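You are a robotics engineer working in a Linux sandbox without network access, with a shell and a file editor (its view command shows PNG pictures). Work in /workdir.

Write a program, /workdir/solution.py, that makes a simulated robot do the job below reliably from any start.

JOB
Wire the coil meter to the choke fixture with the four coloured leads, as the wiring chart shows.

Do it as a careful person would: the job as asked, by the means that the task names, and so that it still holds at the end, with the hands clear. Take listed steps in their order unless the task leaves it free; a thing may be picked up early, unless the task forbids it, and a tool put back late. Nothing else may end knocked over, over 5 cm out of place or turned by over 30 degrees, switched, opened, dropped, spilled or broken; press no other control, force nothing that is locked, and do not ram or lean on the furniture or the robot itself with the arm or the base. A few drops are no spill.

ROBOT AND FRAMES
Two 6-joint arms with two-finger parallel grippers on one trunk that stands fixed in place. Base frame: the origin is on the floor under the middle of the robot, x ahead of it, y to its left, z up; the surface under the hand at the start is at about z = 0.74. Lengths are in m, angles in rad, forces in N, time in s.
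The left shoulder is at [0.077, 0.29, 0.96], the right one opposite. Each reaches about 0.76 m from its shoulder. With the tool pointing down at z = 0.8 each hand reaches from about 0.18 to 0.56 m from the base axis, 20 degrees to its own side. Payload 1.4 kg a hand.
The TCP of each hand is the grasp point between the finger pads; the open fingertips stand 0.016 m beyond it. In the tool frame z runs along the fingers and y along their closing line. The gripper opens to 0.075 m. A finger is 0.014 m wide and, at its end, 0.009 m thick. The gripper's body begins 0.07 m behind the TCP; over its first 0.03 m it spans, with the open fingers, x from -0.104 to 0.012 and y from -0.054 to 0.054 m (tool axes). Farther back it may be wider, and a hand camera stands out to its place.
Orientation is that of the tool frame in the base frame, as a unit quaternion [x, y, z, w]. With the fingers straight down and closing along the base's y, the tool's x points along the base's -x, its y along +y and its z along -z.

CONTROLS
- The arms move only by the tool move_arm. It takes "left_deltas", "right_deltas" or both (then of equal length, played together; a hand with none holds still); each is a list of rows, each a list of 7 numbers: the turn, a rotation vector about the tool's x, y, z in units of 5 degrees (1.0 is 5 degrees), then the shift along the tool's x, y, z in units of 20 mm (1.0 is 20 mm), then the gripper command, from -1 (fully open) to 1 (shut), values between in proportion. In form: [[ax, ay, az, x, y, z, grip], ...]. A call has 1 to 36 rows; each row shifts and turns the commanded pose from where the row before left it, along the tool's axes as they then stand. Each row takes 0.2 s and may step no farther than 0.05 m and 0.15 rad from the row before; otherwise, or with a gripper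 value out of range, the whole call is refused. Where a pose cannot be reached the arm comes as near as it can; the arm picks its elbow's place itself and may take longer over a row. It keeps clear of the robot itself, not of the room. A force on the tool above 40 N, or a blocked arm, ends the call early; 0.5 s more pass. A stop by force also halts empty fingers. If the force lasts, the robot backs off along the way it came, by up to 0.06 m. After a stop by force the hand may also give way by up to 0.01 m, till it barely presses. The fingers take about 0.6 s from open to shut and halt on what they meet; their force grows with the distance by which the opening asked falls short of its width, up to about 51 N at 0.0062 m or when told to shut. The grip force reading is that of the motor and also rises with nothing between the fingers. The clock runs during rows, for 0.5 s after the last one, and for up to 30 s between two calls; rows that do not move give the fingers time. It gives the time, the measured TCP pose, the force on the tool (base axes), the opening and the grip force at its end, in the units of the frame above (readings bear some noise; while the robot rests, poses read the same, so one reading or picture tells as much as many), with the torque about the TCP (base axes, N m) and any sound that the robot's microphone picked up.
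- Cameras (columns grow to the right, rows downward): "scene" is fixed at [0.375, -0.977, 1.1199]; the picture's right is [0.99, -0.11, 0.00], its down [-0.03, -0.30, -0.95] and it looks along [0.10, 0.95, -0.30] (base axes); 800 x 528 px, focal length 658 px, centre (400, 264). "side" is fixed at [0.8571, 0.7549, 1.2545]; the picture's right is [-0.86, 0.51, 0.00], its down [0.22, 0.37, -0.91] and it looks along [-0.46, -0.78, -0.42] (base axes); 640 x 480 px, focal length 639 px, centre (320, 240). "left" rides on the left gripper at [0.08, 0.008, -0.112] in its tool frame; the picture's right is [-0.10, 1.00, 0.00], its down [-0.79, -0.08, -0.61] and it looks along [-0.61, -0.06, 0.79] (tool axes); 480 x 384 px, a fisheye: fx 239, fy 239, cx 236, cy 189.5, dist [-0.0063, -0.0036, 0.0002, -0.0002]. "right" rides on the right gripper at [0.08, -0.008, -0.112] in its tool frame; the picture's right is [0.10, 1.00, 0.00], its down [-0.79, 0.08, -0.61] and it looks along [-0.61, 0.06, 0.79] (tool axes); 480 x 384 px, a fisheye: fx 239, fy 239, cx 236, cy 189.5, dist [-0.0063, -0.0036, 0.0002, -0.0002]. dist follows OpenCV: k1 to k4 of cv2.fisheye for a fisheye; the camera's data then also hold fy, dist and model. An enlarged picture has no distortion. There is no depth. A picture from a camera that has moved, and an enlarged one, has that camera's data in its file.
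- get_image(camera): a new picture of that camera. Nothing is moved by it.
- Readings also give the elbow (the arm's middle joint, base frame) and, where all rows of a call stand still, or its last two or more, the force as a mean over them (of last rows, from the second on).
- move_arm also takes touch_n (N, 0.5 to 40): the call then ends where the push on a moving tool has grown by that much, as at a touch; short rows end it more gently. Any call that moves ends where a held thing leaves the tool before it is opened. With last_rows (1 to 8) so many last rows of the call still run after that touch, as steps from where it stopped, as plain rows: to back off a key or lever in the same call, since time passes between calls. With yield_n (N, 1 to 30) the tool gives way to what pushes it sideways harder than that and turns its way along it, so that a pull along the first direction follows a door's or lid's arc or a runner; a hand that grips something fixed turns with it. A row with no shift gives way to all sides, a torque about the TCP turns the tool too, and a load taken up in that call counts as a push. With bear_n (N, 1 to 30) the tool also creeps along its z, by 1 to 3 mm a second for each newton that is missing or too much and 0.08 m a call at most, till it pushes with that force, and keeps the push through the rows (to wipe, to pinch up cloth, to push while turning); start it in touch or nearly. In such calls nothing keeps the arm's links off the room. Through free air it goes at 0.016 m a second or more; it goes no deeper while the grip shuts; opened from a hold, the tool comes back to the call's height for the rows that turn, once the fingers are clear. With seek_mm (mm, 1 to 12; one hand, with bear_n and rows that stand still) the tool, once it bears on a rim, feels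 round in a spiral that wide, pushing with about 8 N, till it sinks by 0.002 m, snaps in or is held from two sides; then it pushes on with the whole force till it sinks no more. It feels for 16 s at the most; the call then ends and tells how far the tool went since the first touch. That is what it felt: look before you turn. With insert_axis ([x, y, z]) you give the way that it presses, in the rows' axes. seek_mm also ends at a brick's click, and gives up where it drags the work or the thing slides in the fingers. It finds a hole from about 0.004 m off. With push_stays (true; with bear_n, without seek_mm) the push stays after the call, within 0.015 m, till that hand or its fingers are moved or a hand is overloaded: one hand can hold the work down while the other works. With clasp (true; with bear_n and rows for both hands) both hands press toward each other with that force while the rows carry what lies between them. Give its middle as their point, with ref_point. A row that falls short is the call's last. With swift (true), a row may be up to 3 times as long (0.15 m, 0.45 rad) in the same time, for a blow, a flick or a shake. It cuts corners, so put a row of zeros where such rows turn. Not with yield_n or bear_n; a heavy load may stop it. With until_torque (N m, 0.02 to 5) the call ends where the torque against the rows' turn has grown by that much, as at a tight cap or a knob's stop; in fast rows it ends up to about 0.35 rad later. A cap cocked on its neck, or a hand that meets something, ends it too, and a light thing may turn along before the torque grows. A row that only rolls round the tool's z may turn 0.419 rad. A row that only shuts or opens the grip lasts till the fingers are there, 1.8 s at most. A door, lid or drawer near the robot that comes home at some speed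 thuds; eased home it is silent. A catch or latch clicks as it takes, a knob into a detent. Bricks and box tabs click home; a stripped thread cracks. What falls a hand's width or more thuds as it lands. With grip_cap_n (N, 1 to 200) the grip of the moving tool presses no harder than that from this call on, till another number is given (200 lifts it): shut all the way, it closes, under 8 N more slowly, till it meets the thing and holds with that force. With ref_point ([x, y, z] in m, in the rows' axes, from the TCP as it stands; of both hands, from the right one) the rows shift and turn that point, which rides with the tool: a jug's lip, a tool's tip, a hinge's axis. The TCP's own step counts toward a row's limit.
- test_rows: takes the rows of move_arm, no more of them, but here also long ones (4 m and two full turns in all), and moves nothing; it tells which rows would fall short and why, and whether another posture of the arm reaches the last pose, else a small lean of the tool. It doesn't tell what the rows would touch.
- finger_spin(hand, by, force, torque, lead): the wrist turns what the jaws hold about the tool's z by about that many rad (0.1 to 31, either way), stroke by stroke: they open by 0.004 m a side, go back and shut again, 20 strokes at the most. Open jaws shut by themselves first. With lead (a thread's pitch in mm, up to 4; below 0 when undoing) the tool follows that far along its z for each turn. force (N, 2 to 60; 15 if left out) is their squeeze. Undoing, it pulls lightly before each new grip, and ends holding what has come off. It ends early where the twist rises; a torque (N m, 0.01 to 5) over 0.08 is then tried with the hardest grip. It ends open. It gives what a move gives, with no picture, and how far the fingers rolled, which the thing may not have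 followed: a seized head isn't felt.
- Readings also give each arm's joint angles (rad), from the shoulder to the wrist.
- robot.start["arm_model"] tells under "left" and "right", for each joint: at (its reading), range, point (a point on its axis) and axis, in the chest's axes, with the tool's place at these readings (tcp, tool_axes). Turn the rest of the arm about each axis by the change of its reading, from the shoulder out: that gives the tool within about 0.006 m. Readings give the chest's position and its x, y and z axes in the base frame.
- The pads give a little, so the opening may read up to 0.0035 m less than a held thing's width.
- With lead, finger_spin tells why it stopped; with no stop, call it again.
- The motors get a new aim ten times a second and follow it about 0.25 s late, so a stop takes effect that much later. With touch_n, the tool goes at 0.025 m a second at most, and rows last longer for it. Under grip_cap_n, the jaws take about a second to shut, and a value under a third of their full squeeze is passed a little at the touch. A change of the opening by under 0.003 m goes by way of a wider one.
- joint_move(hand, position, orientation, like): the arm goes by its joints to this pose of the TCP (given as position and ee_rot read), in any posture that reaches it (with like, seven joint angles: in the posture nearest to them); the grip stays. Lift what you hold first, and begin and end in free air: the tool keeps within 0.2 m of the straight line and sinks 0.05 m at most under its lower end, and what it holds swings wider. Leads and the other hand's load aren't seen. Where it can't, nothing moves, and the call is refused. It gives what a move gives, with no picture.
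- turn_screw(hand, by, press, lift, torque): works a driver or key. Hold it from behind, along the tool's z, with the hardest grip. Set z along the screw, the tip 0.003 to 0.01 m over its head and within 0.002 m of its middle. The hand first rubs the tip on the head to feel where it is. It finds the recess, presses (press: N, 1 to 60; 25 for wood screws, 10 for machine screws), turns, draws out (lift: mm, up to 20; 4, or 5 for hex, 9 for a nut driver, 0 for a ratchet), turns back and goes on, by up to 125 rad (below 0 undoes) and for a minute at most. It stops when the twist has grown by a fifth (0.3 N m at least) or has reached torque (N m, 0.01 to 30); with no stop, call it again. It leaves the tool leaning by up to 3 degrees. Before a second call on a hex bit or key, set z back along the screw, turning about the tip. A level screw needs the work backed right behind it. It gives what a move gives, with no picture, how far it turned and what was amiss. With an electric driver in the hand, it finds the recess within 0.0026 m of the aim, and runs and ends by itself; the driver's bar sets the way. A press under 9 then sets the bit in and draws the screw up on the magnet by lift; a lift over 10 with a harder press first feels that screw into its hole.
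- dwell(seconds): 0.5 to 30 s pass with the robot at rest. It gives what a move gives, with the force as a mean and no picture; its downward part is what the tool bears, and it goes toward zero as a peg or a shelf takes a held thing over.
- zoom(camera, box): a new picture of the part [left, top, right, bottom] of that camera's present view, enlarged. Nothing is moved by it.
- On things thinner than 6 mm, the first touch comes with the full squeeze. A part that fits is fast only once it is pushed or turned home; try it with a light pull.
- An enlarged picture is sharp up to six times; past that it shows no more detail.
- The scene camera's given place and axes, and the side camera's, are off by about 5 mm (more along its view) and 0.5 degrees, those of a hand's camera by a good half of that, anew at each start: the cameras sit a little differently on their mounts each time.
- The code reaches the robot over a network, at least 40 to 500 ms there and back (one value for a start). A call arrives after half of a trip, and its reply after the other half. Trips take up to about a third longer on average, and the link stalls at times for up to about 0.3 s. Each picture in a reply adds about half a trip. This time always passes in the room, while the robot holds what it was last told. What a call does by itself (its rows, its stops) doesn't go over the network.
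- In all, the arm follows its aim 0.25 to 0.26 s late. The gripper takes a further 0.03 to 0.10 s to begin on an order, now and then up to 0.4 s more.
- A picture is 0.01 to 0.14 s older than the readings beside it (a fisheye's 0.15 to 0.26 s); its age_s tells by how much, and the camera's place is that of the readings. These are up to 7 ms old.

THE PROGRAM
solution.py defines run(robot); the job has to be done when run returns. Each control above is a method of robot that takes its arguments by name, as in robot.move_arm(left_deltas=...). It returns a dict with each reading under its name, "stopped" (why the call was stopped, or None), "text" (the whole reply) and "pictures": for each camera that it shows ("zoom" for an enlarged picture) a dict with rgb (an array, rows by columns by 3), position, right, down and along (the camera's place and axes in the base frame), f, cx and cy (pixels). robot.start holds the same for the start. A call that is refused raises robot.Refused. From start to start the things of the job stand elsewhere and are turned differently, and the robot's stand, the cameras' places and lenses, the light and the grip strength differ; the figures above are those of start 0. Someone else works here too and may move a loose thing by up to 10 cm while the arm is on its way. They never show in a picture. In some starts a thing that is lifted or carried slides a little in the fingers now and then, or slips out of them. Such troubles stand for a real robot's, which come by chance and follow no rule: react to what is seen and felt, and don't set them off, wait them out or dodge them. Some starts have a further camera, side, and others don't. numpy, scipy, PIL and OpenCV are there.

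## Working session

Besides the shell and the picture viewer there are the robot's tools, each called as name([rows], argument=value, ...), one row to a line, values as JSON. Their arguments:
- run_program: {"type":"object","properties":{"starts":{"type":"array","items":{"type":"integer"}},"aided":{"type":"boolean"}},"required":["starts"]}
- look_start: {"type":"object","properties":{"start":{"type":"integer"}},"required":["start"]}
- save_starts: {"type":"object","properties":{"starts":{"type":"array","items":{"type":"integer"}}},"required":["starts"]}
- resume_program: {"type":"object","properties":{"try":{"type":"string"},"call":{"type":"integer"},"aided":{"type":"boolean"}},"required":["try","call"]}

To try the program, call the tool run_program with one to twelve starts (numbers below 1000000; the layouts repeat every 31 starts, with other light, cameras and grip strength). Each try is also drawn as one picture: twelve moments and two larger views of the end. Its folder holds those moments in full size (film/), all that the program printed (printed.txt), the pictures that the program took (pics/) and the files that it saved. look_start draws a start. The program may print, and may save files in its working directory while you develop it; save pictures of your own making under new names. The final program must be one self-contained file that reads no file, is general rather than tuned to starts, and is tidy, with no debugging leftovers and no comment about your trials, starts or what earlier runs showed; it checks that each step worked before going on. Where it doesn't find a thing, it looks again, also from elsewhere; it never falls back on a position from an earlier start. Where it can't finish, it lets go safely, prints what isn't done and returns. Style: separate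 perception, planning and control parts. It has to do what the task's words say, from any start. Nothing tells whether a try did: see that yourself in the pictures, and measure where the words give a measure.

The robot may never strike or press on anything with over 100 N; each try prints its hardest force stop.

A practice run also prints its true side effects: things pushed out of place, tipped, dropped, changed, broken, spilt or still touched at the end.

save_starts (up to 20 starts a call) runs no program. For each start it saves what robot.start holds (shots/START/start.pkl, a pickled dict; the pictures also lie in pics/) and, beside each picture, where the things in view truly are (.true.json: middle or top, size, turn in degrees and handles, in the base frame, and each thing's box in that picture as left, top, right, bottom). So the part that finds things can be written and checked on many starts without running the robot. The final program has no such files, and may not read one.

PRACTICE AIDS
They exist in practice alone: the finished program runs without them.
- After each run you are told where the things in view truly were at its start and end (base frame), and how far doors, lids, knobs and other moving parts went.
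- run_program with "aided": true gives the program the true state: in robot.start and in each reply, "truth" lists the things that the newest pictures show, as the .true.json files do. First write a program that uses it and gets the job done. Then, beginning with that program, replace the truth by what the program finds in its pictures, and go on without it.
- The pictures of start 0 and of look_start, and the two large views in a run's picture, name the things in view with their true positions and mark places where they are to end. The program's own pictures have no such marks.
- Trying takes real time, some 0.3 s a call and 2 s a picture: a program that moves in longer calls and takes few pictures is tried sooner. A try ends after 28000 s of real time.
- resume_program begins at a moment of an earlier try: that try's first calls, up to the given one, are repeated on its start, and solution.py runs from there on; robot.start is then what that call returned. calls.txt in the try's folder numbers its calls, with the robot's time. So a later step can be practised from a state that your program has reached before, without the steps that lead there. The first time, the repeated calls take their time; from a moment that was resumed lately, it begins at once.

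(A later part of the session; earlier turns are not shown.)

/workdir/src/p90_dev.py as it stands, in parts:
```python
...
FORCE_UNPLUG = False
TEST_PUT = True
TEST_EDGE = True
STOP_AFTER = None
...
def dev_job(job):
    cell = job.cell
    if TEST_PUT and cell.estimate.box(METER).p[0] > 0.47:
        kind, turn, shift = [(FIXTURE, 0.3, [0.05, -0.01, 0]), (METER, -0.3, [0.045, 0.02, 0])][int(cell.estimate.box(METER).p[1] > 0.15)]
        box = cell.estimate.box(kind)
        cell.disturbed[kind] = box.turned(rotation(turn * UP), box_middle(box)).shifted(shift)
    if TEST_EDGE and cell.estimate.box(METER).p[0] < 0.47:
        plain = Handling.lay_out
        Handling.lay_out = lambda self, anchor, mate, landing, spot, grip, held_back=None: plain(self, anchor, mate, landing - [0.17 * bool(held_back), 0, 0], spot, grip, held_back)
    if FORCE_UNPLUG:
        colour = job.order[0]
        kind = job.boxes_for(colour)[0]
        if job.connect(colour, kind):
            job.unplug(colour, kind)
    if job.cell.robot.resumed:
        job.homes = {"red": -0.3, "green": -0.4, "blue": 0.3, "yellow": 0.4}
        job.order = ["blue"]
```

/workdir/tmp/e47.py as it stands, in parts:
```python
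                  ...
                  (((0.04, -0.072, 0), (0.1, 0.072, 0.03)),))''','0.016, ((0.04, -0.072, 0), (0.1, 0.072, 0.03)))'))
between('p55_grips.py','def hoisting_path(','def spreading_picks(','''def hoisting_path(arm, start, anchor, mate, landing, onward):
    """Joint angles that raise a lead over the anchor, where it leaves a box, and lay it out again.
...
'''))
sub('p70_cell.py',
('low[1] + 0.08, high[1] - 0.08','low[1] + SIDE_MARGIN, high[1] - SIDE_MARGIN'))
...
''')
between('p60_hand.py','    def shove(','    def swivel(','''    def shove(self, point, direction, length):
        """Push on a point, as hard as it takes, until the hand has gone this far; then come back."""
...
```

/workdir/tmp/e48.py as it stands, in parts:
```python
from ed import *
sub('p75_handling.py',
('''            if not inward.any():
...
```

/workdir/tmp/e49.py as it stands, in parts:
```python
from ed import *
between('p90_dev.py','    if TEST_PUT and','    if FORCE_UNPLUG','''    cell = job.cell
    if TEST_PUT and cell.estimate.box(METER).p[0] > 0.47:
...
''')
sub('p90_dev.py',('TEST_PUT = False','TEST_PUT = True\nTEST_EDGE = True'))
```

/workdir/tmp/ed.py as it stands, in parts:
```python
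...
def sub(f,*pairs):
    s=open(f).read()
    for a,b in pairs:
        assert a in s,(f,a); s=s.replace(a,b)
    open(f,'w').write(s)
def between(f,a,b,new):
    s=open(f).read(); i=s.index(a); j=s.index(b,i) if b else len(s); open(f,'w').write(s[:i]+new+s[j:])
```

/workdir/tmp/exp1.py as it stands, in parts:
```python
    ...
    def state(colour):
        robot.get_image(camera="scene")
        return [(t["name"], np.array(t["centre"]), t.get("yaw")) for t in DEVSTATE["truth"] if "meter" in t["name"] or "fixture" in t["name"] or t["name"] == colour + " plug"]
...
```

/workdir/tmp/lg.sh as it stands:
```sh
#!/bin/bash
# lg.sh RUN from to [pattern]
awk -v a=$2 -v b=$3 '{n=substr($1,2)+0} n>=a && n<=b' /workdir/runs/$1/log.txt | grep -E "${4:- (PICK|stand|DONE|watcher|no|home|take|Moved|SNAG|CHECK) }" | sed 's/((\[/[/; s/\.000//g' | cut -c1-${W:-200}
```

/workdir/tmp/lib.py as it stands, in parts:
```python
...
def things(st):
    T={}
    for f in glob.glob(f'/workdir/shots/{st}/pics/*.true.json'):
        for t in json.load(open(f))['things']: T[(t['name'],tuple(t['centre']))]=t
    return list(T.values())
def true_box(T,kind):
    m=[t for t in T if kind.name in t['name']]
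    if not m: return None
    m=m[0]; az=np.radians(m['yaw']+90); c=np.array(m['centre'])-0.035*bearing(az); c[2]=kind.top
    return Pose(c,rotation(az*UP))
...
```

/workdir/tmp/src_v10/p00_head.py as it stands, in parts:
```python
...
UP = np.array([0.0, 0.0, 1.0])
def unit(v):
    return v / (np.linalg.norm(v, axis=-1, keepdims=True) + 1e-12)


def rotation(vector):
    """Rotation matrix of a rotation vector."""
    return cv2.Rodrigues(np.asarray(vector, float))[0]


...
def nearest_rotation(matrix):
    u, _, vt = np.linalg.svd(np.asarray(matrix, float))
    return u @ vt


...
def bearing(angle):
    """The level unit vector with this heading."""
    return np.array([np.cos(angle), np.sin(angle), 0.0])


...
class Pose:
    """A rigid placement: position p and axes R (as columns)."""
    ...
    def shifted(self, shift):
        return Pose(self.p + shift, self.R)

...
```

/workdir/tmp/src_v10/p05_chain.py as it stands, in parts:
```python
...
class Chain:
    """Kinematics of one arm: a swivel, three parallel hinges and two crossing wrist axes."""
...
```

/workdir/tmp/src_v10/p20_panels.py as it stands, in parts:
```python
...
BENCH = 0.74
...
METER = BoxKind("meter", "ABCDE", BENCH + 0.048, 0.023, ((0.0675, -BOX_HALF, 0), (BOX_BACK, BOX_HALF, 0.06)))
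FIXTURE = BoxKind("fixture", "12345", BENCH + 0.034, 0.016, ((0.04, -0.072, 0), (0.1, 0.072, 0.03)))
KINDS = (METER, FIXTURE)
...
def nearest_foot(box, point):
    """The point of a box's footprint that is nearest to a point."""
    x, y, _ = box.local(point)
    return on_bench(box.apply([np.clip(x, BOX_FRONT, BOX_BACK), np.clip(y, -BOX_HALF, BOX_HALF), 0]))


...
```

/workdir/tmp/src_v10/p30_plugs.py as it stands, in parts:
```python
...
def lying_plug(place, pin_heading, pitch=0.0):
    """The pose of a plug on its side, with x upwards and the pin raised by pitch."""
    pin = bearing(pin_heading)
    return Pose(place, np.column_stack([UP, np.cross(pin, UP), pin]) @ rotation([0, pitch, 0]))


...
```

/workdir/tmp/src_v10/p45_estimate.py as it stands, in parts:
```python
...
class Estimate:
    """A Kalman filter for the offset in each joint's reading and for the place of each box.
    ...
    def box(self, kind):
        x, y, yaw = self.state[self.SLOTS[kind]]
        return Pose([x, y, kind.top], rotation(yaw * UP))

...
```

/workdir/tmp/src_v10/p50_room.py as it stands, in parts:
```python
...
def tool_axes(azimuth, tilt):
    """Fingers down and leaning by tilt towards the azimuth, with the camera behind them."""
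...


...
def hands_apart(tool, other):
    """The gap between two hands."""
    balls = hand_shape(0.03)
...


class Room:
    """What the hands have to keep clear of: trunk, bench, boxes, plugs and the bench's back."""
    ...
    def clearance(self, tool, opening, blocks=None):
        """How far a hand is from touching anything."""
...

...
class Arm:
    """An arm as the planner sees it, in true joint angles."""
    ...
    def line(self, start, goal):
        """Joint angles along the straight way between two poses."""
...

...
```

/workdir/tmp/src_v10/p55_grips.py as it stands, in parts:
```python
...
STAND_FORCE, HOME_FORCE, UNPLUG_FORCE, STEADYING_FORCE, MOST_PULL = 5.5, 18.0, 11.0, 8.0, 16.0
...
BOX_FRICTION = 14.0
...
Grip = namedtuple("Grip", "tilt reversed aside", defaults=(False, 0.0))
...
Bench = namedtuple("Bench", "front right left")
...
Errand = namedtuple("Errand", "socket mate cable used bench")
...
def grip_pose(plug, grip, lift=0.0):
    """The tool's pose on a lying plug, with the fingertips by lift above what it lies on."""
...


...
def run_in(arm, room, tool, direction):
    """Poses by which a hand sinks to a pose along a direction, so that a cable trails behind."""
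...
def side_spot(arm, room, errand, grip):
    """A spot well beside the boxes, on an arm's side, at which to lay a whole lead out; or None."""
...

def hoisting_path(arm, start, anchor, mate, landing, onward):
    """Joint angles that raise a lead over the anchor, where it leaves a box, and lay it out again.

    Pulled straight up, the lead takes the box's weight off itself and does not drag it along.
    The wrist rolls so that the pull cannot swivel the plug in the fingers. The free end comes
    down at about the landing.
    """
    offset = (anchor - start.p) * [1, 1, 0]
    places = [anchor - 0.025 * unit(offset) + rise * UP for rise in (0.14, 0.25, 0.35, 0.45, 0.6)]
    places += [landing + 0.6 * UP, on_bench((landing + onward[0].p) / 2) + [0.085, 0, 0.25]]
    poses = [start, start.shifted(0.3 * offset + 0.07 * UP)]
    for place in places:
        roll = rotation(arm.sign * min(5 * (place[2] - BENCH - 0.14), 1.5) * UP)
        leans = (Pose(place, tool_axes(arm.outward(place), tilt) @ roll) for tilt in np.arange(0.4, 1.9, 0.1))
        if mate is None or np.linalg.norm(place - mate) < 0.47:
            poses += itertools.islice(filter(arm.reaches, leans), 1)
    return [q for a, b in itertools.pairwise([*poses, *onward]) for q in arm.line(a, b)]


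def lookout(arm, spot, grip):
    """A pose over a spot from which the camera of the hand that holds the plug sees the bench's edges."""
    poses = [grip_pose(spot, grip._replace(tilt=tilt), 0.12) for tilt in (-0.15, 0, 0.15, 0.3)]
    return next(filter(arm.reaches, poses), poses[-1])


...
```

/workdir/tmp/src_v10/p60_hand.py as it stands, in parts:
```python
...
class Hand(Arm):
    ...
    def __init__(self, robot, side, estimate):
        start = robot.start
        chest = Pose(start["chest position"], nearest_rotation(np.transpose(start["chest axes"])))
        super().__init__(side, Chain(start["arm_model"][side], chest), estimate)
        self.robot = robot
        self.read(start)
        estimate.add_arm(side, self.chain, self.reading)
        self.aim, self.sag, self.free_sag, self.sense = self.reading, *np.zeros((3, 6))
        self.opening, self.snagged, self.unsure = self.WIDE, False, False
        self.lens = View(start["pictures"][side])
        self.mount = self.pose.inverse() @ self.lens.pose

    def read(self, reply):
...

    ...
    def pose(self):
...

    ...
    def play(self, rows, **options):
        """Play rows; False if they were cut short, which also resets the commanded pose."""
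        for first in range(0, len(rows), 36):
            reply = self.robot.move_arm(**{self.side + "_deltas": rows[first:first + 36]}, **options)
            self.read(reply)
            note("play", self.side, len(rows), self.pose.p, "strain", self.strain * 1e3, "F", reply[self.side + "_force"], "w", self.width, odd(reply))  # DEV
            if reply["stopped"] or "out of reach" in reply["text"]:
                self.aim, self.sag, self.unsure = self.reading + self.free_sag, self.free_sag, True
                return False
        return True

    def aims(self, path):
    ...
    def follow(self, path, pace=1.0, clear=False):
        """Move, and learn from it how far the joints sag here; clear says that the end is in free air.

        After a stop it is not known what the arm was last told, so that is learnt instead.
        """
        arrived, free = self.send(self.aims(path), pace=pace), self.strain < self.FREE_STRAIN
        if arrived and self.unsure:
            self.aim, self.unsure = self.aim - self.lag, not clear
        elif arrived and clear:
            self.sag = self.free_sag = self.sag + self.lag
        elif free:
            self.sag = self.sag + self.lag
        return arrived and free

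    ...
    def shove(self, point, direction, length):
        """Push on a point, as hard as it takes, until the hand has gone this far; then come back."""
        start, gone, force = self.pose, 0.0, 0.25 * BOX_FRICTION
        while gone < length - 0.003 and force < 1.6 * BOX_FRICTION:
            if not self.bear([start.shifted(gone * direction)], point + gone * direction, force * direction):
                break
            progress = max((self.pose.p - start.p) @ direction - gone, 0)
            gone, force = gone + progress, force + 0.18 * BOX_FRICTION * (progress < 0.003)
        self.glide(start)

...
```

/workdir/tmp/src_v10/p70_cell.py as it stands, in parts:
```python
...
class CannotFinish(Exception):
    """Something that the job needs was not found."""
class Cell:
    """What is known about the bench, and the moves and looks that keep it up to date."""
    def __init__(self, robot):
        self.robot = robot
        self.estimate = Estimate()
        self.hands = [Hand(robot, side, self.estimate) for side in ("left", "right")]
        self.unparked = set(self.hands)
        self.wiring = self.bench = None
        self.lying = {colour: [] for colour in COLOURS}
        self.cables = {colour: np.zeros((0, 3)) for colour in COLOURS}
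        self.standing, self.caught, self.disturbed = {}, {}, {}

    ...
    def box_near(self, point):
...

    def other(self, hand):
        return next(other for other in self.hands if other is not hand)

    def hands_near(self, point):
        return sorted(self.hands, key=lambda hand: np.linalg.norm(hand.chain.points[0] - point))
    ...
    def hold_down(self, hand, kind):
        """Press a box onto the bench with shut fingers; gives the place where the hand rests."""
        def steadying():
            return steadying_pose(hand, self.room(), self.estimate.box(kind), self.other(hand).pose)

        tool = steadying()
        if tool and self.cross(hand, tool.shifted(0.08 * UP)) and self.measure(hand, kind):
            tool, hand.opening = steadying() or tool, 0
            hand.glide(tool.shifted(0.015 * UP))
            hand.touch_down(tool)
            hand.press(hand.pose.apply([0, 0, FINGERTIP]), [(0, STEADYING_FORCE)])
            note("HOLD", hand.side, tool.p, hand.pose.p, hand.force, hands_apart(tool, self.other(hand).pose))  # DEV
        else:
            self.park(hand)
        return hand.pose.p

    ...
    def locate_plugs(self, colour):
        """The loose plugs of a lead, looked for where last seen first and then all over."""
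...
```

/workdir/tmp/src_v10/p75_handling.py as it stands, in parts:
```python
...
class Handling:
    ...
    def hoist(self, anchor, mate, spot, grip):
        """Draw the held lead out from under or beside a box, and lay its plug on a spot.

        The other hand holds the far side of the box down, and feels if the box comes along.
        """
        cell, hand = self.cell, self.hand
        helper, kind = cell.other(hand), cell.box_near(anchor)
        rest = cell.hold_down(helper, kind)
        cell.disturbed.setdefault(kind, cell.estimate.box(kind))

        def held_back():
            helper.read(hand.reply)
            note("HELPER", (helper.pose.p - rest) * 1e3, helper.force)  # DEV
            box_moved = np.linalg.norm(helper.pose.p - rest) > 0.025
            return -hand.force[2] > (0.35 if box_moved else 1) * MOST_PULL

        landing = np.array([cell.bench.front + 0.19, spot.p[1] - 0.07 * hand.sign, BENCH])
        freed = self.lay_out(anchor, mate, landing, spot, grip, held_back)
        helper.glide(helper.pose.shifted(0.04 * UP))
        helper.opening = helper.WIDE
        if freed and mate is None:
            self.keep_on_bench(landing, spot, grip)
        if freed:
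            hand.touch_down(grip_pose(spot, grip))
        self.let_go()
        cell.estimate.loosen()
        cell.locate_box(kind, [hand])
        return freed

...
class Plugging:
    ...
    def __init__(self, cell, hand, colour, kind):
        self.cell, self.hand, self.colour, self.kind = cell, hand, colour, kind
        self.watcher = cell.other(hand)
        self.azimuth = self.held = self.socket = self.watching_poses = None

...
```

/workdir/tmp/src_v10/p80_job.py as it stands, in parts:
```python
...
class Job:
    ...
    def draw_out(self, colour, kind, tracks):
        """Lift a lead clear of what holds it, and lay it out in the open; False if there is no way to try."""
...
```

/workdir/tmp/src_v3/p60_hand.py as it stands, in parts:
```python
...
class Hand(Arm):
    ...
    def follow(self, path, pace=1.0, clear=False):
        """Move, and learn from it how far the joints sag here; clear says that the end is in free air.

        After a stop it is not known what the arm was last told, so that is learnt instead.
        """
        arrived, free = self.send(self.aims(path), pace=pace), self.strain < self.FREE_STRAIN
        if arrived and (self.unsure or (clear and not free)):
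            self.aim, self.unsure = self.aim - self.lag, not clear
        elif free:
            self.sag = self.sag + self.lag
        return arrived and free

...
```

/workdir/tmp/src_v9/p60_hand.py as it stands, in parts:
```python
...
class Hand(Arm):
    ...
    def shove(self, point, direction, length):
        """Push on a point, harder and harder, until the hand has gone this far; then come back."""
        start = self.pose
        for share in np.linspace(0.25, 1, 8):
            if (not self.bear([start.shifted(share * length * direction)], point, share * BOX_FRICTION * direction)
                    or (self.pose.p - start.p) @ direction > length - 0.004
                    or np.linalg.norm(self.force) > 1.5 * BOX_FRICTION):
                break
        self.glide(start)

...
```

```bash
cd /workdir/tmp; cat ed.py; cat build.py; python - <<'E'
from ed import *
sub('p60_hand.py',
("""        self.opening, self.snagged, self.unsure = self.WIDE, False, False
""","""        self.opening, self.snagged, self.unsure, self.partner = self.WIDE, False, False, None
"""),
("""        \"\"\"Play rows; False if they were cut short, which also resets the commanded pose.\"\"\"
""","""        \"\"\"Play rows; False if they were cut short. A stop resets the commanded poses of both hands.\"\"\"
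"""),
("""            if reply["stopped"] or "out of reach" in reply["text"]:
                self.aim, self.sag, self.unsure = self.reading + self.free_sag, self.free_sag, True
                return False
        return True
""","""            if reply["stopped"]:
                self.partner.lose_aim(reply)
            if reply["stopped"] or "out of reach" in reply["text"]:
                self.lose_aim(reply)
                return False
        return True

    def lose_aim(self, reply):
        self.read(reply)
        self.aim, self.sag, self.unsure = self.reading + self.free_sag, self.free_sag, True
"""),
("""        if arrived and self.unsure:
""","""        if arrived and (self.unsure or (clear and not free)):
"""),
("""        \"\"\"Push on a point, as hard as it takes, until the hand has gone this far; then come back.\"\"\"
        start, gone, force = self.pose, 0.0, 0.25 * BOX_FRICTION
        while gone < length - 0.003 and force < 1.6 * BOX_FRICTION:
""","""        \"\"\"Push on a point, harder and harder, until the hand has gone this far; then come back.\"\"\"
        start, gone, force = self.pose, 0.0, 0.25 * BOX_FRICTION
        while gone < length - 0.003 and force < BOX_FRICTION and np.linalg.norm(self.force) < 1.5 * BOX_FRICTION:
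"""))
sub('p70_cell.py',
("""        self.unparked = set(self.hands)
""","""        self.hands[0].partner, self.hands[1].partner = self.hands[::-1]
        self.unparked = set(self.hands)
"""),
("""    def other(self, hand):
        return next(other for other in self.hands if other is not hand)

""",""),
("self.estimate.box(kind), self.other(hand).pose)","self.estimate.box(kind), hand.partner.pose)"),
("hands_apart(tool, self.other(hand).pose)","hands_apart(tool, hand.partner.pose)"))
sub('p75_handling.py',
("helper, kind = cell.other(hand), cell.box_near(anchor)","helper, kind = hand.partner, cell.box_near(anchor)"),
("self.watcher = cell.other(hand)","self.watcher = hand.partner"),
("return -hand.force[2] > (0.35 if box_moved else 1) * MOST_PULL","return hand.force @ unit(anchor - hand.pose.p) > (0.4 if box_moved else 1) * MOST_PULL"),
("landing = np.array([cell.bench.front + 0.19, spot.p[1] - 0.07 * hand.sign, BENCH])","landing = np.array([cell.bench.front + 0.14, spot.p[1] - 0.14 * hand.sign, BENCH])"))
between('p55_grips.py','def hoisting_path','def lookout','''def hoisting_pose(arm, place):
    """A pose at a place, or as near as the arm gets, with the wrist rolled so that a pull cannot swivel the plug."""
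    roll = rotation(arm.sign * min(5 * (place[2] - BENCH - 0.14), 1.5) * UP)
    outward = arm.outward(place)
    poses = (Pose(place - short * bearing(outward), tool_axes(outward, tilt) @ roll)
             for short in np.arange(0, 0.2, 0.03) for tilt in np.arange(0.4, 2.15, 0.1))
    return next(filter(arm.reaches, poses), None)


def hoisting_path(arm, start, anchor, mate, landing, onward):
    """Joint angles that raise a lead over the anchor, where it leaves a box, and lay it out again.

    Pulled straight up, the lead takes the box's weight off itself and does not drag it along.
    It is then drawn on, clear of the other leads, and paid out in a loop from the landing.
    """
    offset, side = (anchor - start.p) * [1, 1, 0], onward[-1].p[1]
    places = [anchor - 0.025 * unit(offset) + rise * UP for rise in (0.14, 0.25, 0.35, 0.45, 0.6)]
    places += [np.array([landing[0], side + 0.03 * arm.sign, BENCH + 0.78]), landing + 0.58 * UP,
               np.array([landing[0] + 0.27, side, BENCH + 0.3])]
    poses = [hoisting_pose(arm, place) for place in places if mate is None or np.linalg.norm(place - mate) < 0.47]
    poses = [start, start.shifted(0.3 * offset + 0.07 * UP), *filter(None, poses), *onward]
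    return [q for a, b in itertools.pairwise(poses) for q in arm.line(a, b)]


''')
E
grep -n "other(" /workdir/src/*.py
```

```text
import os
os.chdir('/workdir/src')
def sub(f,*pairs):
    s=open(f).read()
    for a,b in pairs:
        assert a in s,(f,a); s=s.replace(a,b)
    open(f,'w').write(s)
def between(f,a,b,new):
    s=open(f).read(); i=s.index(a); j=s.index(b,i) if b else len(s); open(f,'w').write(s[:i]+new+s[j:])
import glob,sys,re
final='final' in sys.argv
s=''.join(open(f).read() for f in sorted(glob.glob('/workdir/src/p[0-8]*.py' if final else '/workdir/src/p*.py')))
if final: s=''.join(l for l in s.splitlines(True) if not l.rstrip().endswith('# DEV'))
compile(s,'solution.py','exec')
open('/workdir/solution.py','w').write(s); print(len(s.splitlines()),'lines')
```

```bash
cd /workdir/tmp; python - <<'E'
from ed import *
sub('p90_dev.py',("TEST_PUT = True","TEST_PUT = False"),("TEST_EDGE = True","TEST_EDGE = False\nTEST_HOIST = 4"),
("""    if FORCE_UNPLUG:
""","""    if TEST_HOIST:
        Cell.hold_down = lambda self, hand, kind: hand.pose.p
        for k in range(TEST_HOIST):
            colour = ("green", "yellow")[k % 2]
            job.failed = []
            job.draw_out(colour, METER, cell.locate_plugs(colour))
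        raise CannotFinish("test over")
    if FORCE_UNPLUG:
"""))
E
cat > t46.py <<'E'
from lib import *
for st in range(0,31):
    d=start(st); T=things(st); chest=Pose(d['chest position'],nearest_rotation(np.array(d['chest axes']).T)); E=Estimate(); E.state[[3,9]]=-0.05
    arms=[Arm(s,Chain(d['arm_model'][s],chest),E) for s in ('left','right')]
    boxes={k:true_box(T,k) for k in KINDS}; m=boxes[METER].p; bench=Bench(m[0]-.215,m[1]-.63,m[1]+.4)
    room=Room(boxes); s=f'{st:2d} {m[0]:.2f} {m[1]:.2f} '
    for a in arms:
        g=Grip(np.radians(24))
        q=side_spot(a,room,Errand(m,None,np.zeros((0,3)),[],bench),g)
        landing=np.array([bench.front+.14,q.p[1]-.14*a.sign,BENCH])
        anchor=nearest_foot(boxes[METER if a.sign>0 else FIXTURE],q.p)
        startp=grip_pose(lying_plug([bench.front+.08,anchor[1]+.03*a.sign,BENCH+.006],np.pi),g)
        t=time.time()
        path=hoisting_path(a,startp,anchor,None,landing,run_in(a,room,grip_pose(q,g),q.R[:,2]))
        P=[a.chain.pose(x) for x in path]; pp=np.array([p.p for p in P])
        cl=min(room.clearance(p,0.013) for p in P[5:-4])
        s+=f'| top {pp[:,2].max()-BENCH:.2f} back {pp[:,0].max()-bench.front:.2f} len {np.linalg.norm(np.diff(pp,axis=0),axis=1).sum():.2f} dq {np.abs(np.diff(path,axis=0)).max():.2f} clear {cl:.3f} {time.time()-t:.1f}s'
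    print(s)
E
python t46.py; python build.py
```

```text
 0 0.45 0.07 | top 0.78 back 0.41 len 2.02 dq 0.28 clear 0.052 0.1s| top 0.78 back 0.41 len 1.99 dq 0.21 clear 0.052 0.1s
 1 0.45 0.07 | top 0.78 back 0.41 len 2.02 dq 0.28 clear 0.052 0.1s| top 0.78 back 0.41 len 1.99 dq 0.21 clear 0.052 0.1s
 2 0.40 0.17 | top 0.78 back 0.41 len 2.02 dq 0.20 clear 0.052 0.1s| top 0.78 back 0.41 len 2.01 dq 0.22 clear 0.027 0.1s
 3 0.50 0.12 | top 0.78 back 0.41 len 2.02 dq 0.14 clear 0.052 0.1s| top 0.78 back 0.41 len 2.00 dq 0.24 clear 0.052 0.1s
 4 0.50 0.07 | top 0.78 back 0.41 len 2.02 dq 0.20 clear 0.052 0.1s| top 0.78 back 0.41 len 2.02 dq 0.16 clear 0.052 0.1s
 5 0.50 0.12 | top 0.78 back 0.41 len 2.02 dq 0.14 clear 0.052 0.1s| top 0.78 back 0.41 len 2.00 dq 0.24 clear 0.052 0.1s
 6 0.50 0.12 | top 0.78 back 0.41 len 2.02 dq 0.14 clear 0.052 0.1s| top 0.78 back 0.41 len 2.03 dq 0.24 clear 0.052 0.1s
 7 0.50 0.12 | top 0.78 back 0.41 len 2.02 dq 0.14 clear 0.052 0.1s| top 0.78 back 0.41 len 2.00 dq 0.24 clear 0.052 0.1s
 8 0.50 0.07 | top 0.78 back 0.41 len 2.02 dq 0.20 clear 0.052 0.1s| top 0.78 back 0.41 len 2.00 dq 0.16 clear 0.052 0.1s
 9 0.45 0.01 | top 0.78 back 0.41 len 2.02 dq 0.24 clear 0.052 0.1s| top 0.78 back 0.41 len 2.01 dq 0.16 clear 0.052 0.1s
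10 0.40 0.07 | top 0.78 back 0.41 len 2.03 dq 0.21 clear 0.045 0.1s| top 0.78 back 0.41 len 2.05 dq 0.18 clear 0.052 0.1s
11 0.40 0.21 | top 0.78 back 0.41 len 2.02 dq 0.15 clear 0.052 0.1s| top 0.78 back 0.41 len 2.02 dq 0.30 clear 0.052 0.1s
12 0.45 0.07 | top 0.78 back 0.41 len 2.02 dq 0.28 clear 0.052 0.1s| top 0.78 back 0.41 len 2.01 dq 0.21 clear 0.052 0.1s
13 0.45 0.01 | top 0.78 back 0.41 len 2.02 dq 0.24 clear 0.052 0.1s| top 0.78 back 0.41 len 1.98 dq 0.16 clear 0.052 0.1s
14 0.45 0.12 | top 0.78 back 0.41 len 2.02 dq 0.19 clear 0.052 0.1s| top 0.78 back 0.41 len 2.05 dq 0.18 clear 0.052 0.1s
15 0.45 0.12 | top 0.78 back 0.41 len 2.02 dq 0.18 clear 0.052 0.1s| top 0.78 back 0.41 len 2.01 dq 0.17 clear 0.052 0.1s
16 0.45 0.17 | top 0.78 back 0.41 len 2.02 dq 0.25 clear 0.052 0.1s| top 0.78 back 0.41 len 2.03 dq 0.26 clear 0.052 0.1s
17 0.50 0.01 | top 0.78 back 0.41 len 2.02 dq 0.18 clear 0.052 0.1s| top 0.78 back 0.41 len 2.00 dq 0.19 clear 0.052 0.1s
18 0.45 0.07 | top 0.78 back 0.41 len 2.02 dq 0.28 clear 0.052 0.1s| top 0.78 back 0.41 len 2.01 dq 0.21 clear 0.052 0.1s
19 0.55 0.21 | top 0.78 back 0.41 len 1.98 dq 0.18 clear 0.052 0.1s| top 0.78 back 0.41 len 1.99 dq 0.16 clear 0.052 0.1s
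20 0.45 0.07 | top 0.78 back 0.41 len 2.02 dq 0.29 clear 0.052 0.1s| top 0.78 back 0.41 len 1.99 dq 0.22 clear 0.052 0.1s
21 0.40 0.17 | top 0.78 back 0.41 len 2.02 dq 0.20 clear 0.052 0.1s| top 0.78 back 0.41 len 2.03 dq 0.22 clear 0.038 0.1s
22 0.40 0.21 | top 0.78 back 0.41 len 2.02 dq 0.15 clear 0.052 0.1s| top 0.78 back 0.41 len 1.98 dq 0.29 clear 0.022 0.1s
23 0.50 0.21 | top 0.78 back 0.41 len 2.02 dq 0.19 clear 0.052 0.1s| top 0.78 back 0.41 len 2.01 dq 0.17 clear 0.052 0.1s
24 0.50 0.21 | top 0.78 back 0.41 len 2.02 dq 0.19 clear 0.052 0.1s| top 0.78 back 0.41 len 2.01 dq 0.17 clear 0.052 0.1s
25 0.50 0.12 | top 0.78 back 0.41 len 2.02 dq 0.14 clear 0.052 0.1s| top 0.78 back 0.41 len 2.01 dq 0.25 clear 0.052 0.1s
26 0.50 0.07 | top 0.78 back 0.41 len 2.02 dq 0.20 clear 0.052 0.1s| top 0.78 back 0.41 len 2.03 dq 0.20 clear 0.052 0.1s
27 0.45 0.17 | top 0.78 back 0.41 len 2.02 dq 0.25 clear 0.052 0.1s| top 0.78 back 0.41 len 2.02 dq 0.30 clear 0.052 0.1s
28 0.45 0.21 | top 0.78 back 0.41 len 2.02 dq 0.19 clear 0.052 0.1s| top 0.78 back 0.41 len 2.01 dq 0.23 clear 0.052 0.1s
29 0.50 0.12 | top 0.78 back 0.41 len 2.02 dq 0.14 clear 0.052 0.1s| top 0.78 back 0.41 len 2.01 dq 0.24 clear 0.052 0.1s
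30 0.45 0.12 | top 0.78 back 0.41 len 2.02 dq 0.19 clear 0.052 0.1s| top 0.78 back 0.41 len 2.00 dq 0.17 clear 0.052 0.1s
2785 lines
```

run_program(starts=[3,15,21,9], aided=true)

```text
start 3: the program ran to its end; ended at 350 s after 200 calls; force stops 0; side effects: none; picture: runs/035_start3/film.png
truly, at the start (base frame, m): red lead middle [0.498, -0.34, 0.743]; red plug middle [0.361, -0.268, 0.746], turned -108.0 degrees; red plug middle [0.347, -0.31, 0.746], turned -107.0 degrees; yellow lead middle [0.518, 0.479, 0.743]; yellow plug middle [0.363, 0.473, 0.746], turned -79.0 degrees; yellow plug middle [0.371, 0.43, 0.746], turned -79.0 degrees; blue lead middle [0.544, 0.192, 0.743]; blue plug middle [0.435, 0.301, 0.746], turned -127.0 degrees; blue plug middle [0.408, 0.266, 0.746], turned -127.0 degrees; green lead middle [0.487, -0.396, 0.743]; green plug middle [0.336, -0.393, 0.746], turned -88.0 degrees; green plug middle [0.335, -0.415, 0.746], turned -85.0 degrees; choke fixture middle [0.513, -0.108, 0.771], turned -85.0 degrees; coil meter middle [0.537, 0.115, 0.795], turned -90.0 degrees
truly, at the end (base frame, m): red lead middle [0.469, -0.383, 0.743]; red plug middle [0.361, -0.267, 0.747], turned -116.0 degrees; red plug middle [0.299, -0.393, 0.747], turned -97.0 degrees; yellow lead middle [0.55, 0.417, 0.744]; yellow plug middle [0.488, 0.27, 0.75], turned 116.0 degrees; yellow plug middle [0.377, 0.462, 0.747], turned 49.0 degrees; blue lead middle [0.543, 0.191, 0.743]; blue plug middle [0.435, 0.3, 0.747], turned -130.0 degrees; blue plug middle [0.408, 0.266, 0.747], turned -127.0 degrees; green lead middle [0.558, -0.389, 0.744]; green plug middle [0.445, -0.297, 0.747], turned -87.0 degrees; green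 plug middle [0.384, -0.453, 0.747], turned -99.0 degrees
Stopped early: test over
Not done: the yellow lead is not home in socket B of the meter.
Not done: the yellow lead is not home in socket 1 of the fixture.
Not done: the blue lead is not home in socket D of the meter.
Not done: the blue lead is not home in socket 4 of the fixture.
Not done: the green lead is not home in socket 5 of the fixture.
Not done: the green lead is not home in socket E of the meter.
Not done: the red lead is not home in socket 2 of the fixture.
Not done: the red lead is not home in socket A of the meter.
cpu 22

start 15: the program ran to its end; ended at 386 s after 246 calls; force stops 0; side effects: none; picture: runs/035_start15/film.png
truly, at the start (base frame, m): red lead middle [0.45, -0.279, 0.744]; red plug middle [0.336, -0.179, 0.746], turned -120.0 degrees; red plug middle [0.306, -0.218, 0.746], turned -120.0 degrees; yellow lead middle [0.461, 0.39, 0.743]; yellow plug middle [0.323, 0.458, 0.746], turned -108.0 degrees; yellow plug middle [0.309, 0.416, 0.746], turned -108.0 degrees; blue lead middle [0.433, 0.138, 0.743]; blue plug middle [0.3, 0.216, 0.746], turned -112.0 degrees; blue plug middle [0.284, 0.175, 0.746], turned -112.0 degrees; green lead middle [0.445, -0.3, 0.744]; green plug middle [0.29, -0.302, 0.746], turned -87.0 degrees; green plug middle [0.298, -0.339, 0.746], turned -82.0 degrees; coil meter middle [0.487, 0.115, 0.795], turned -90.0 degrees; choke fixture middle [0.498, -0.127, 0.771], turned -100.0 degrees
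truly, at the end (base frame, m): red lead middle [0.388, -0.311, 0.744]; red plug middle [0.349, -0.164, 0.747], turned 9.0 degrees; red plug middle [0.259, -0.236, 0.747], turned 66.0 degrees; yellow lead middle [0.515, 0.419, 0.744]; yellow plug middle [0.438, 0.293, 0.747], turned 98.0 degrees; yellow plug middle [0.333, 0.445, 0.746], turned 64.0 degrees; blue lead middle [0.433, 0.138, 0.743]; blue plug middle [0.3, 0.216, 0.746], turned -112.0 degrees; blue plug middle [0.284, 0.175, 0.746], turned -112.0 degrees; green lead middle [0.475, -0.422, 0.745]; green plug middle [0.336, -0.458, 0.747], turned -90.0 degrees; green plug middle [0.407, -0.286, 0.747], turned 172.0 degrees
Stopped early: test over
Not done: the yellow lead is not home in socket B of the meter.
Not done: the yellow lead is not home in socket 1 of the fixture.
Not done: the blue lead is not home in socket D of the meter.
Not done: the blue lead is not home in socket 4 of the fixture.
Not done: the green lead is not home in socket 5 of the fixture.
Not done: the green lead is not home in socket E of the meter.
Not done: the red lead is not home in socket 2 of the fixture.
Not done: the red lead is not home in socket A of the meter.
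cpu 24

start 21: the program ran to its end; ended at 433 s after 241 calls; force stops 0; side effects: none; picture: runs/035_start21/film.png
truly, at the start (base frame, m): red lead middle [0.444, -0.245, 0.743]; red plug middle [0.304, -0.188, 0.746], turned -96.0 degrees; red plug middle [0.3, -0.232, 0.746], turned -96.0 degrees; yellow lead middle [0.523, 0.432, 0.743]; yellow plug middle [0.376, 0.462, 0.746], turned -72.0 degrees; yellow plug middle [0.389, 0.42, 0.746], turned -72.0 degrees; blue lead middle [0.447, 0.311, 0.743]; blue plug middle [0.293, 0.326, 0.746], turned -88.0 degrees; blue plug middle [0.295, 0.283, 0.746], turned -88.0 degrees; green lead middle [0.477, -0.396, 0.743]; green plug middle [0.325, -0.37, 0.746], turned -91.0 degrees; green plug middle [0.324, -0.414, 0.746], turned -91.0 degrees; coil meter middle [0.438, 0.165, 0.794], turned -90.0 degrees; choke fixture middle [0.434, -0.077, 0.771], turned -96.0 degrees; wiring chart middle [0.646, -0.142, 0.873], turned -89.0 degrees
truly, at the end (base frame, m): red lead middle [0.444, -0.242, 0.743]; red plug middle [0.304, -0.188, 0.747], turned -95.0 degrees; red plug middle [0.301, -0.226, 0.747], turned -90.0 degrees; yellow lead middle [0.441, 0.468, 0.743]; yellow plug middle [0.271, 0.508, 0.746], turned -80.0 degrees; yellow plug middle [0.382, 0.333, 0.747], turned -11.0 degrees; blue lead middle [0.447, 0.307, 0.743]; blue plug middle [0.294, 0.312, 0.747], turned -86.0 degrees; blue plug middle [0.295, 0.282, 0.746], turned -88.0 degrees; green lead middle [0.491, -0.34, 0.768]; green plug middle [0.384, -0.209, 0.748], turned -149.0 degrees; green plug middle [0.337, -0.4, 0.747], turned -105.0 degrees
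Stopped early: test over
Not done: the green lead is not home in socket 5 of the fixture.
Not done: the green lead is not home in socket E of the meter.
Not done: the yellow lead is not home in socket B of the meter.
Not done: the yellow lead is not home in socket 1 of the fixture.
Not done: the blue lead is not home in socket D of the meter.
Not done: the blue lead is not home in socket 4 of the fixture.
Not done: the red lead is not home in socket 2 of the fixture.
Not done: the red lead is not home in socket A of the meter.
cpu 24

start 9: the program ran to its end; ended at 833 s after 495 calls; force stops 0; side effects: none; picture: runs/035_start9/film.png
truly, at the start (base frame, m): red lead middle [0.441, -0.281, 0.743]; red plug middle [0.297, -0.335, 0.747], turned -62.0 degrees; red plug middle [0.318, -0.374, 0.746], turned -61.0 degrees; yellow lead middle [0.505, 0.227, 0.744]; yellow plug middle [0.383, 0.321, 0.746], turned -120.0 degrees; yellow plug middle [0.363, 0.285, 0.746], turned -123.0 degrees; blue lead middle [0.456, 0.202, 0.744]; blue plug middle [0.309, 0.224, 0.746], turned -90.0 degrees; blue plug middle [0.297, 0.184, 0.746], turned -91.0 degrees; green lead middle [0.521, -0.488, 0.743]; green plug middle [0.386, -0.456, 0.746], turned -95.0 degrees; green plug middle [0.383, -0.5, 0.746], turned -95.0 degrees; choke fixture middle [0.442, -0.217, 0.772], turned -107.0 degrees; coil meter middle [0.488, 0.015, 0.794], turned -90.0 degrees; wiring chart middle [0.73, -0.295, 0.873], turned -97.0 degrees
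truly, at the end (base frame, m): red lead middle [0.44, -0.281, 0.743]; red plug middle [0.297, -0.335, 0.747], turned -62.0 degrees; red plug middle [0.317, -0.374, 0.747], turned -61.0 degrees; yellow lead middle [0.499, 0.232, 0.746]; yellow plug middle [0.384, 0.112, 0.747], turned 93.0 degrees; yellow plug middle [0.344, 0.335, 0.747], turned 43.0 degrees; blue lead middle [0.433, 0.363, 0.744]; blue plug middle [0.501, 0.203, 0.747], turned -165.0 degrees; blue plug middle [0.464, 0.369, 0.75], turned -38.0 degrees; green lead middle [0.64, -0.436, 0.895]; green plug middle [0.611, -0.481, 0.747], turned 13.0 degrees; green plug middle [0.593, -0.419, 0.863], turned 171.0 degrees; choke fixture middle [0.442, -0.217, 0.772], turned -107.0 degrees
Stopped early: test over
Not done: the green lead is not home in socket 5 of the fixture.
Not done: the green lead is not home in socket E of the meter.
Not done: the red lead is not home in socket 2 of the fixture.
Not done: the red lead is not home in socket A of the meter.
Not done: the yellow lead is not home in socket B of the meter.
Not done: the yellow lead is not home in socket 1 of the fixture.
Not done: the blue lead is not home in socket D of the meter.
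Not done: the blue lead is not home in socket 4 of the fixture.
cpu 33
```

```bash
cd /workdir; for s in 3 15 21 9; do echo == $s; W=200 tmp/lg.sh 035_start$s 0 1000 " (EDGE|SNAG|PICK|caught) "; grep -h "stopped\|out of reach" runs/035_start$s/log.txt | cut -c1-250; done
```

```text
== 3
#24 45s caught {'blue': array([0.484, 0.212, 0.74 ])} [-0.220 -0.636 0.387]
#30 52s PICK green right [0.345 -0.400 0.745] -177.4 24   ([0.391 -0.459 0.746] 180.0) [0.336 -0.393 0.746] -88.0 90) ([0.335 -0.415 0.746] -85.0 90))
#40 69s PICK yellow left [0.373 0.477 0.746] -169.7 24   ([0.451 0.471 0.746] 180.0) [0.363 0.473 0.746] -79.0 90) ([0.371 0.430 0.746] -79.0 90))
#81 139s EDGE yellow [0 0 0] [0.431 0.331 0.740] [0.441 0.470 0.872] -92.0 113) ([0.484 0.297 0.747] -87.0 90))
#93 160s PICK green right [0.346 -0.421 0.746] -175.4 24   ([0.391 -0.459 0.746] 180.0) [0.336 -0.393 0.746] -88.0 90) ([0.335 -0.414 0.747] -86.0 90))
#135 234s EDGE green [0 0 0] [0.431 -0.319 0.740] [0.447 -0.296 0.747] -76.0 90) ([0.384 -0.457 0.869] -89.0 122))
#148 256s PICK yellow left [0.493 0.303 0.745] -173.1 24   ([0.391 0.471 0.746] 180.0) [0.444 0.465 0.746] -82.0 90) ([0.483 0.298 0.747] -82.0 90))
#191 331s EDGE yellow [0 0 0] [0.431 0.331 0.740] [0.488 0.270 0.750] 116.0 102) ([0.383 0.467 0.869] -90.0 121))
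== 15
#24 40s caught {'blue': array([0.416, 0.18 , 0.74 ])} [-0.217 -0.646 0.402]
#27 43s PICK green right [0.297 -0.346 0.745] -171.6 12   ([0.334 -0.470 0.746] 180.0) [0.290 -0.302 0.746] -87.0 90) ([0.298 -0.339 0.746] -82.0 90))
#70 108s EDGE green [0 0 0] [0.374 -0.330 0.740] [0.463 -0.276 0.747] -123.0 90) ([0.340 -0.461 0.871] -86.0 110))
#82 127s PICK yellow left [0.321 0.467 0.747] 161.4 24   ([0.394 0.460 0.746] 180.0) [0.323 0.458 0.746] -108.0 90) ([0.309 0.416 0.746] -108.0 90))
#123 192s EDGE yellow [0 0 0] [0.374 0.320 0.740] [0.397 0.455 0.869] -92.0 123) ([0.439 0.264 0.747] -78.0 90))
#136 211s PICK green right [0.451 -0.296 0.745] 150.0 24   ([0.334 -0.470 0.746] 180.0) [0.462 -0.277 0.747] -124.0 90) ([0.338 -0.459 0.747] -109.0 90))
#180 281s EDGE green [0 0 0] [0.374 -0.330 0.740] [0.338 -0.462 0.870] -89.0 120) ([0.408 -0.286 0.749] 172.0 77))
#193 300s PICK yellow left [0.433 0.278 0.745] -168.1 24   ([0.334 0.460 0.746] 180.0) [0.398 0.452 0.746] -83.0 90) ([0.439 0.265 0.747] -76.0 90))
#237 369s EDGE yellow [0 0 0] [0.374 0.320 0.740] [0.439 0.292 0.747] 86.0 90) ([0.335 0.453 0.869] -88.0 121))
== 21
#24 47s caught {} [-0.225 -0.634 0.410]
#27 50s PICK green right [0.313 -0.389 0.744] 176.9 12   ([0.282 -0.476 0.746] 180.0) [0.325 -0.370 0.746] -91.0 90) ([0.324 -0.414 0.746] -91.0 90))
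#69 123s EDGE green [0 0 0] [0.322 -0.336 0.740] [0.296 -0.461 0.871] -88.0 110) ([0.375 -0.289 0.748] -167.0 84))
#81 145s PICK yellow left [0.399 0.423 0.745] -164.3 24   ([0.282 0.514 0.746] 180.0) [0.376 0.462 0.746] -72.0 90) ([0.389 0.420 0.746] -72.0 90))
#123 218s EDGE yellow [0 0 0] [0.322 0.374 0.740] [0.347 0.362 0.747] 22.0 90) ([0.271 0.512 0.867] -88.0 121))
#135 238s PICK green right [0.353 -0.316 0.746] 116.1 24   ([0.327 -0.416 0.746] 165.0) [0.297 -0.460 0.747] -89.0 90) ([0.372 -0.290 0.747] -155.0 90))
#177 315s EDGE green [0 0 0] [0.322 -0.276 0.740] [0.384 -0.209 0.748] -149.0 81) ([0.339 -0.400 0.872] -100.0 120))
#190 336s PICK yellow left [0.344 0.365 0.746] -82.4 24   ([0.282 0.514 0.746] 180.0) [0.345 0.358 0.747] 10.0 90) ([0.273 0.506 0.746] -75.0 90))
#233 416s EDGE yellow [0 0 0] [0.322 0.374 0.740] [0.273 0.512 0.868] -88.0 122) ([0.382 0.333 0.747] -11.0 90))
== 9
#24 41s caught {'red': array([ 0.364, -0.312,  0.74 ])} [-0.224 -0.636 0.406]
#27 44s PICK green right [0.373 -0.473 0.745] 174.2 24   ([0.335 -0.568 0.746] 180.0) [0.386 -0.456 0.746] -95.0 90) ([0.383 -0.500 0.746] -95.0 90))
#70 115s EDGE green [0.070 0.050 0] [0.375 -0.428 0.740] [0.351 -0.557 0.874] -88.0 121) ([0.452 -0.396 0.747] 47.0 90))
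#108 180s EDGE green [0.070 0.050 0] [0.445 -0.378 0.740] [0.350 -0.556 0.875] -88.0 122) ([0.509 -0.359 0.747] 15.0 90))
#149 249s EDGE green [0.070 0.050 0] [0.515 -0.328 0.740] [0.351 -0.557 0.874] -87.0 121) ([0.545 -0.287 0.747] 0 90))
#203 339s PICK yellow left [0.395 0.315 0.745] 148.1 24   ([0.335 0.362 0.746] 180.0) [0.383 0.321 0.746] -120.0 90) ([0.363 0.285 0.746] -123.0 90))
#245 409s EDGE yellow [0 0 0] [0.375 0.222 0.740] [0.324 0.368 0.866] -84.0 121) ([0.426 0.182 0.747] -75.0 90))
#266 441s PICK green right [0.327 -0.502 0.744] -112.6 24   ([0.335 -0.568 0.746] 180.0) [0.345 -0.491 0.747] 158.0 90) ([0.578 -0.224 0.747] -10.0 90))
#309 516s EDGE green [0.070 0.050 0] [0.375 -0.428 0.740] [0.352 -0.558 0.872] 87.0 122) ([0.428 -0.399 0.747] 75.0 90))
#347 582s EDGE green [0.070 0.050 0] [0.445 -0.378 0.740] [0.353 -0.556 0.873] 87.0 122) ([0.506 -0.326 0.747] 23.0 90))
#388 652s EDGE green [0.070 0.050 0] [0.515 -0.328 0.740] [0.348 -0.558 0.872] 87.0 123) ([0.615 -0.368 0.899] 60.0 39))
#443 742s PICK yellow left [0.439 0.174 0.739] -160.4 24   ([0.365 0.332 0.746] -165.0) [0.321 0.365 0.746] -81.0 90) ([0.424 0.183 0.747] -71.0 90))
#486 815s EDGE yellow [0 0 0] [0.375 0.192 0.740] [0.384 0.113 0.747] 94.0 90) ([0.351 0.336 0.869] -76.0 121))
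```

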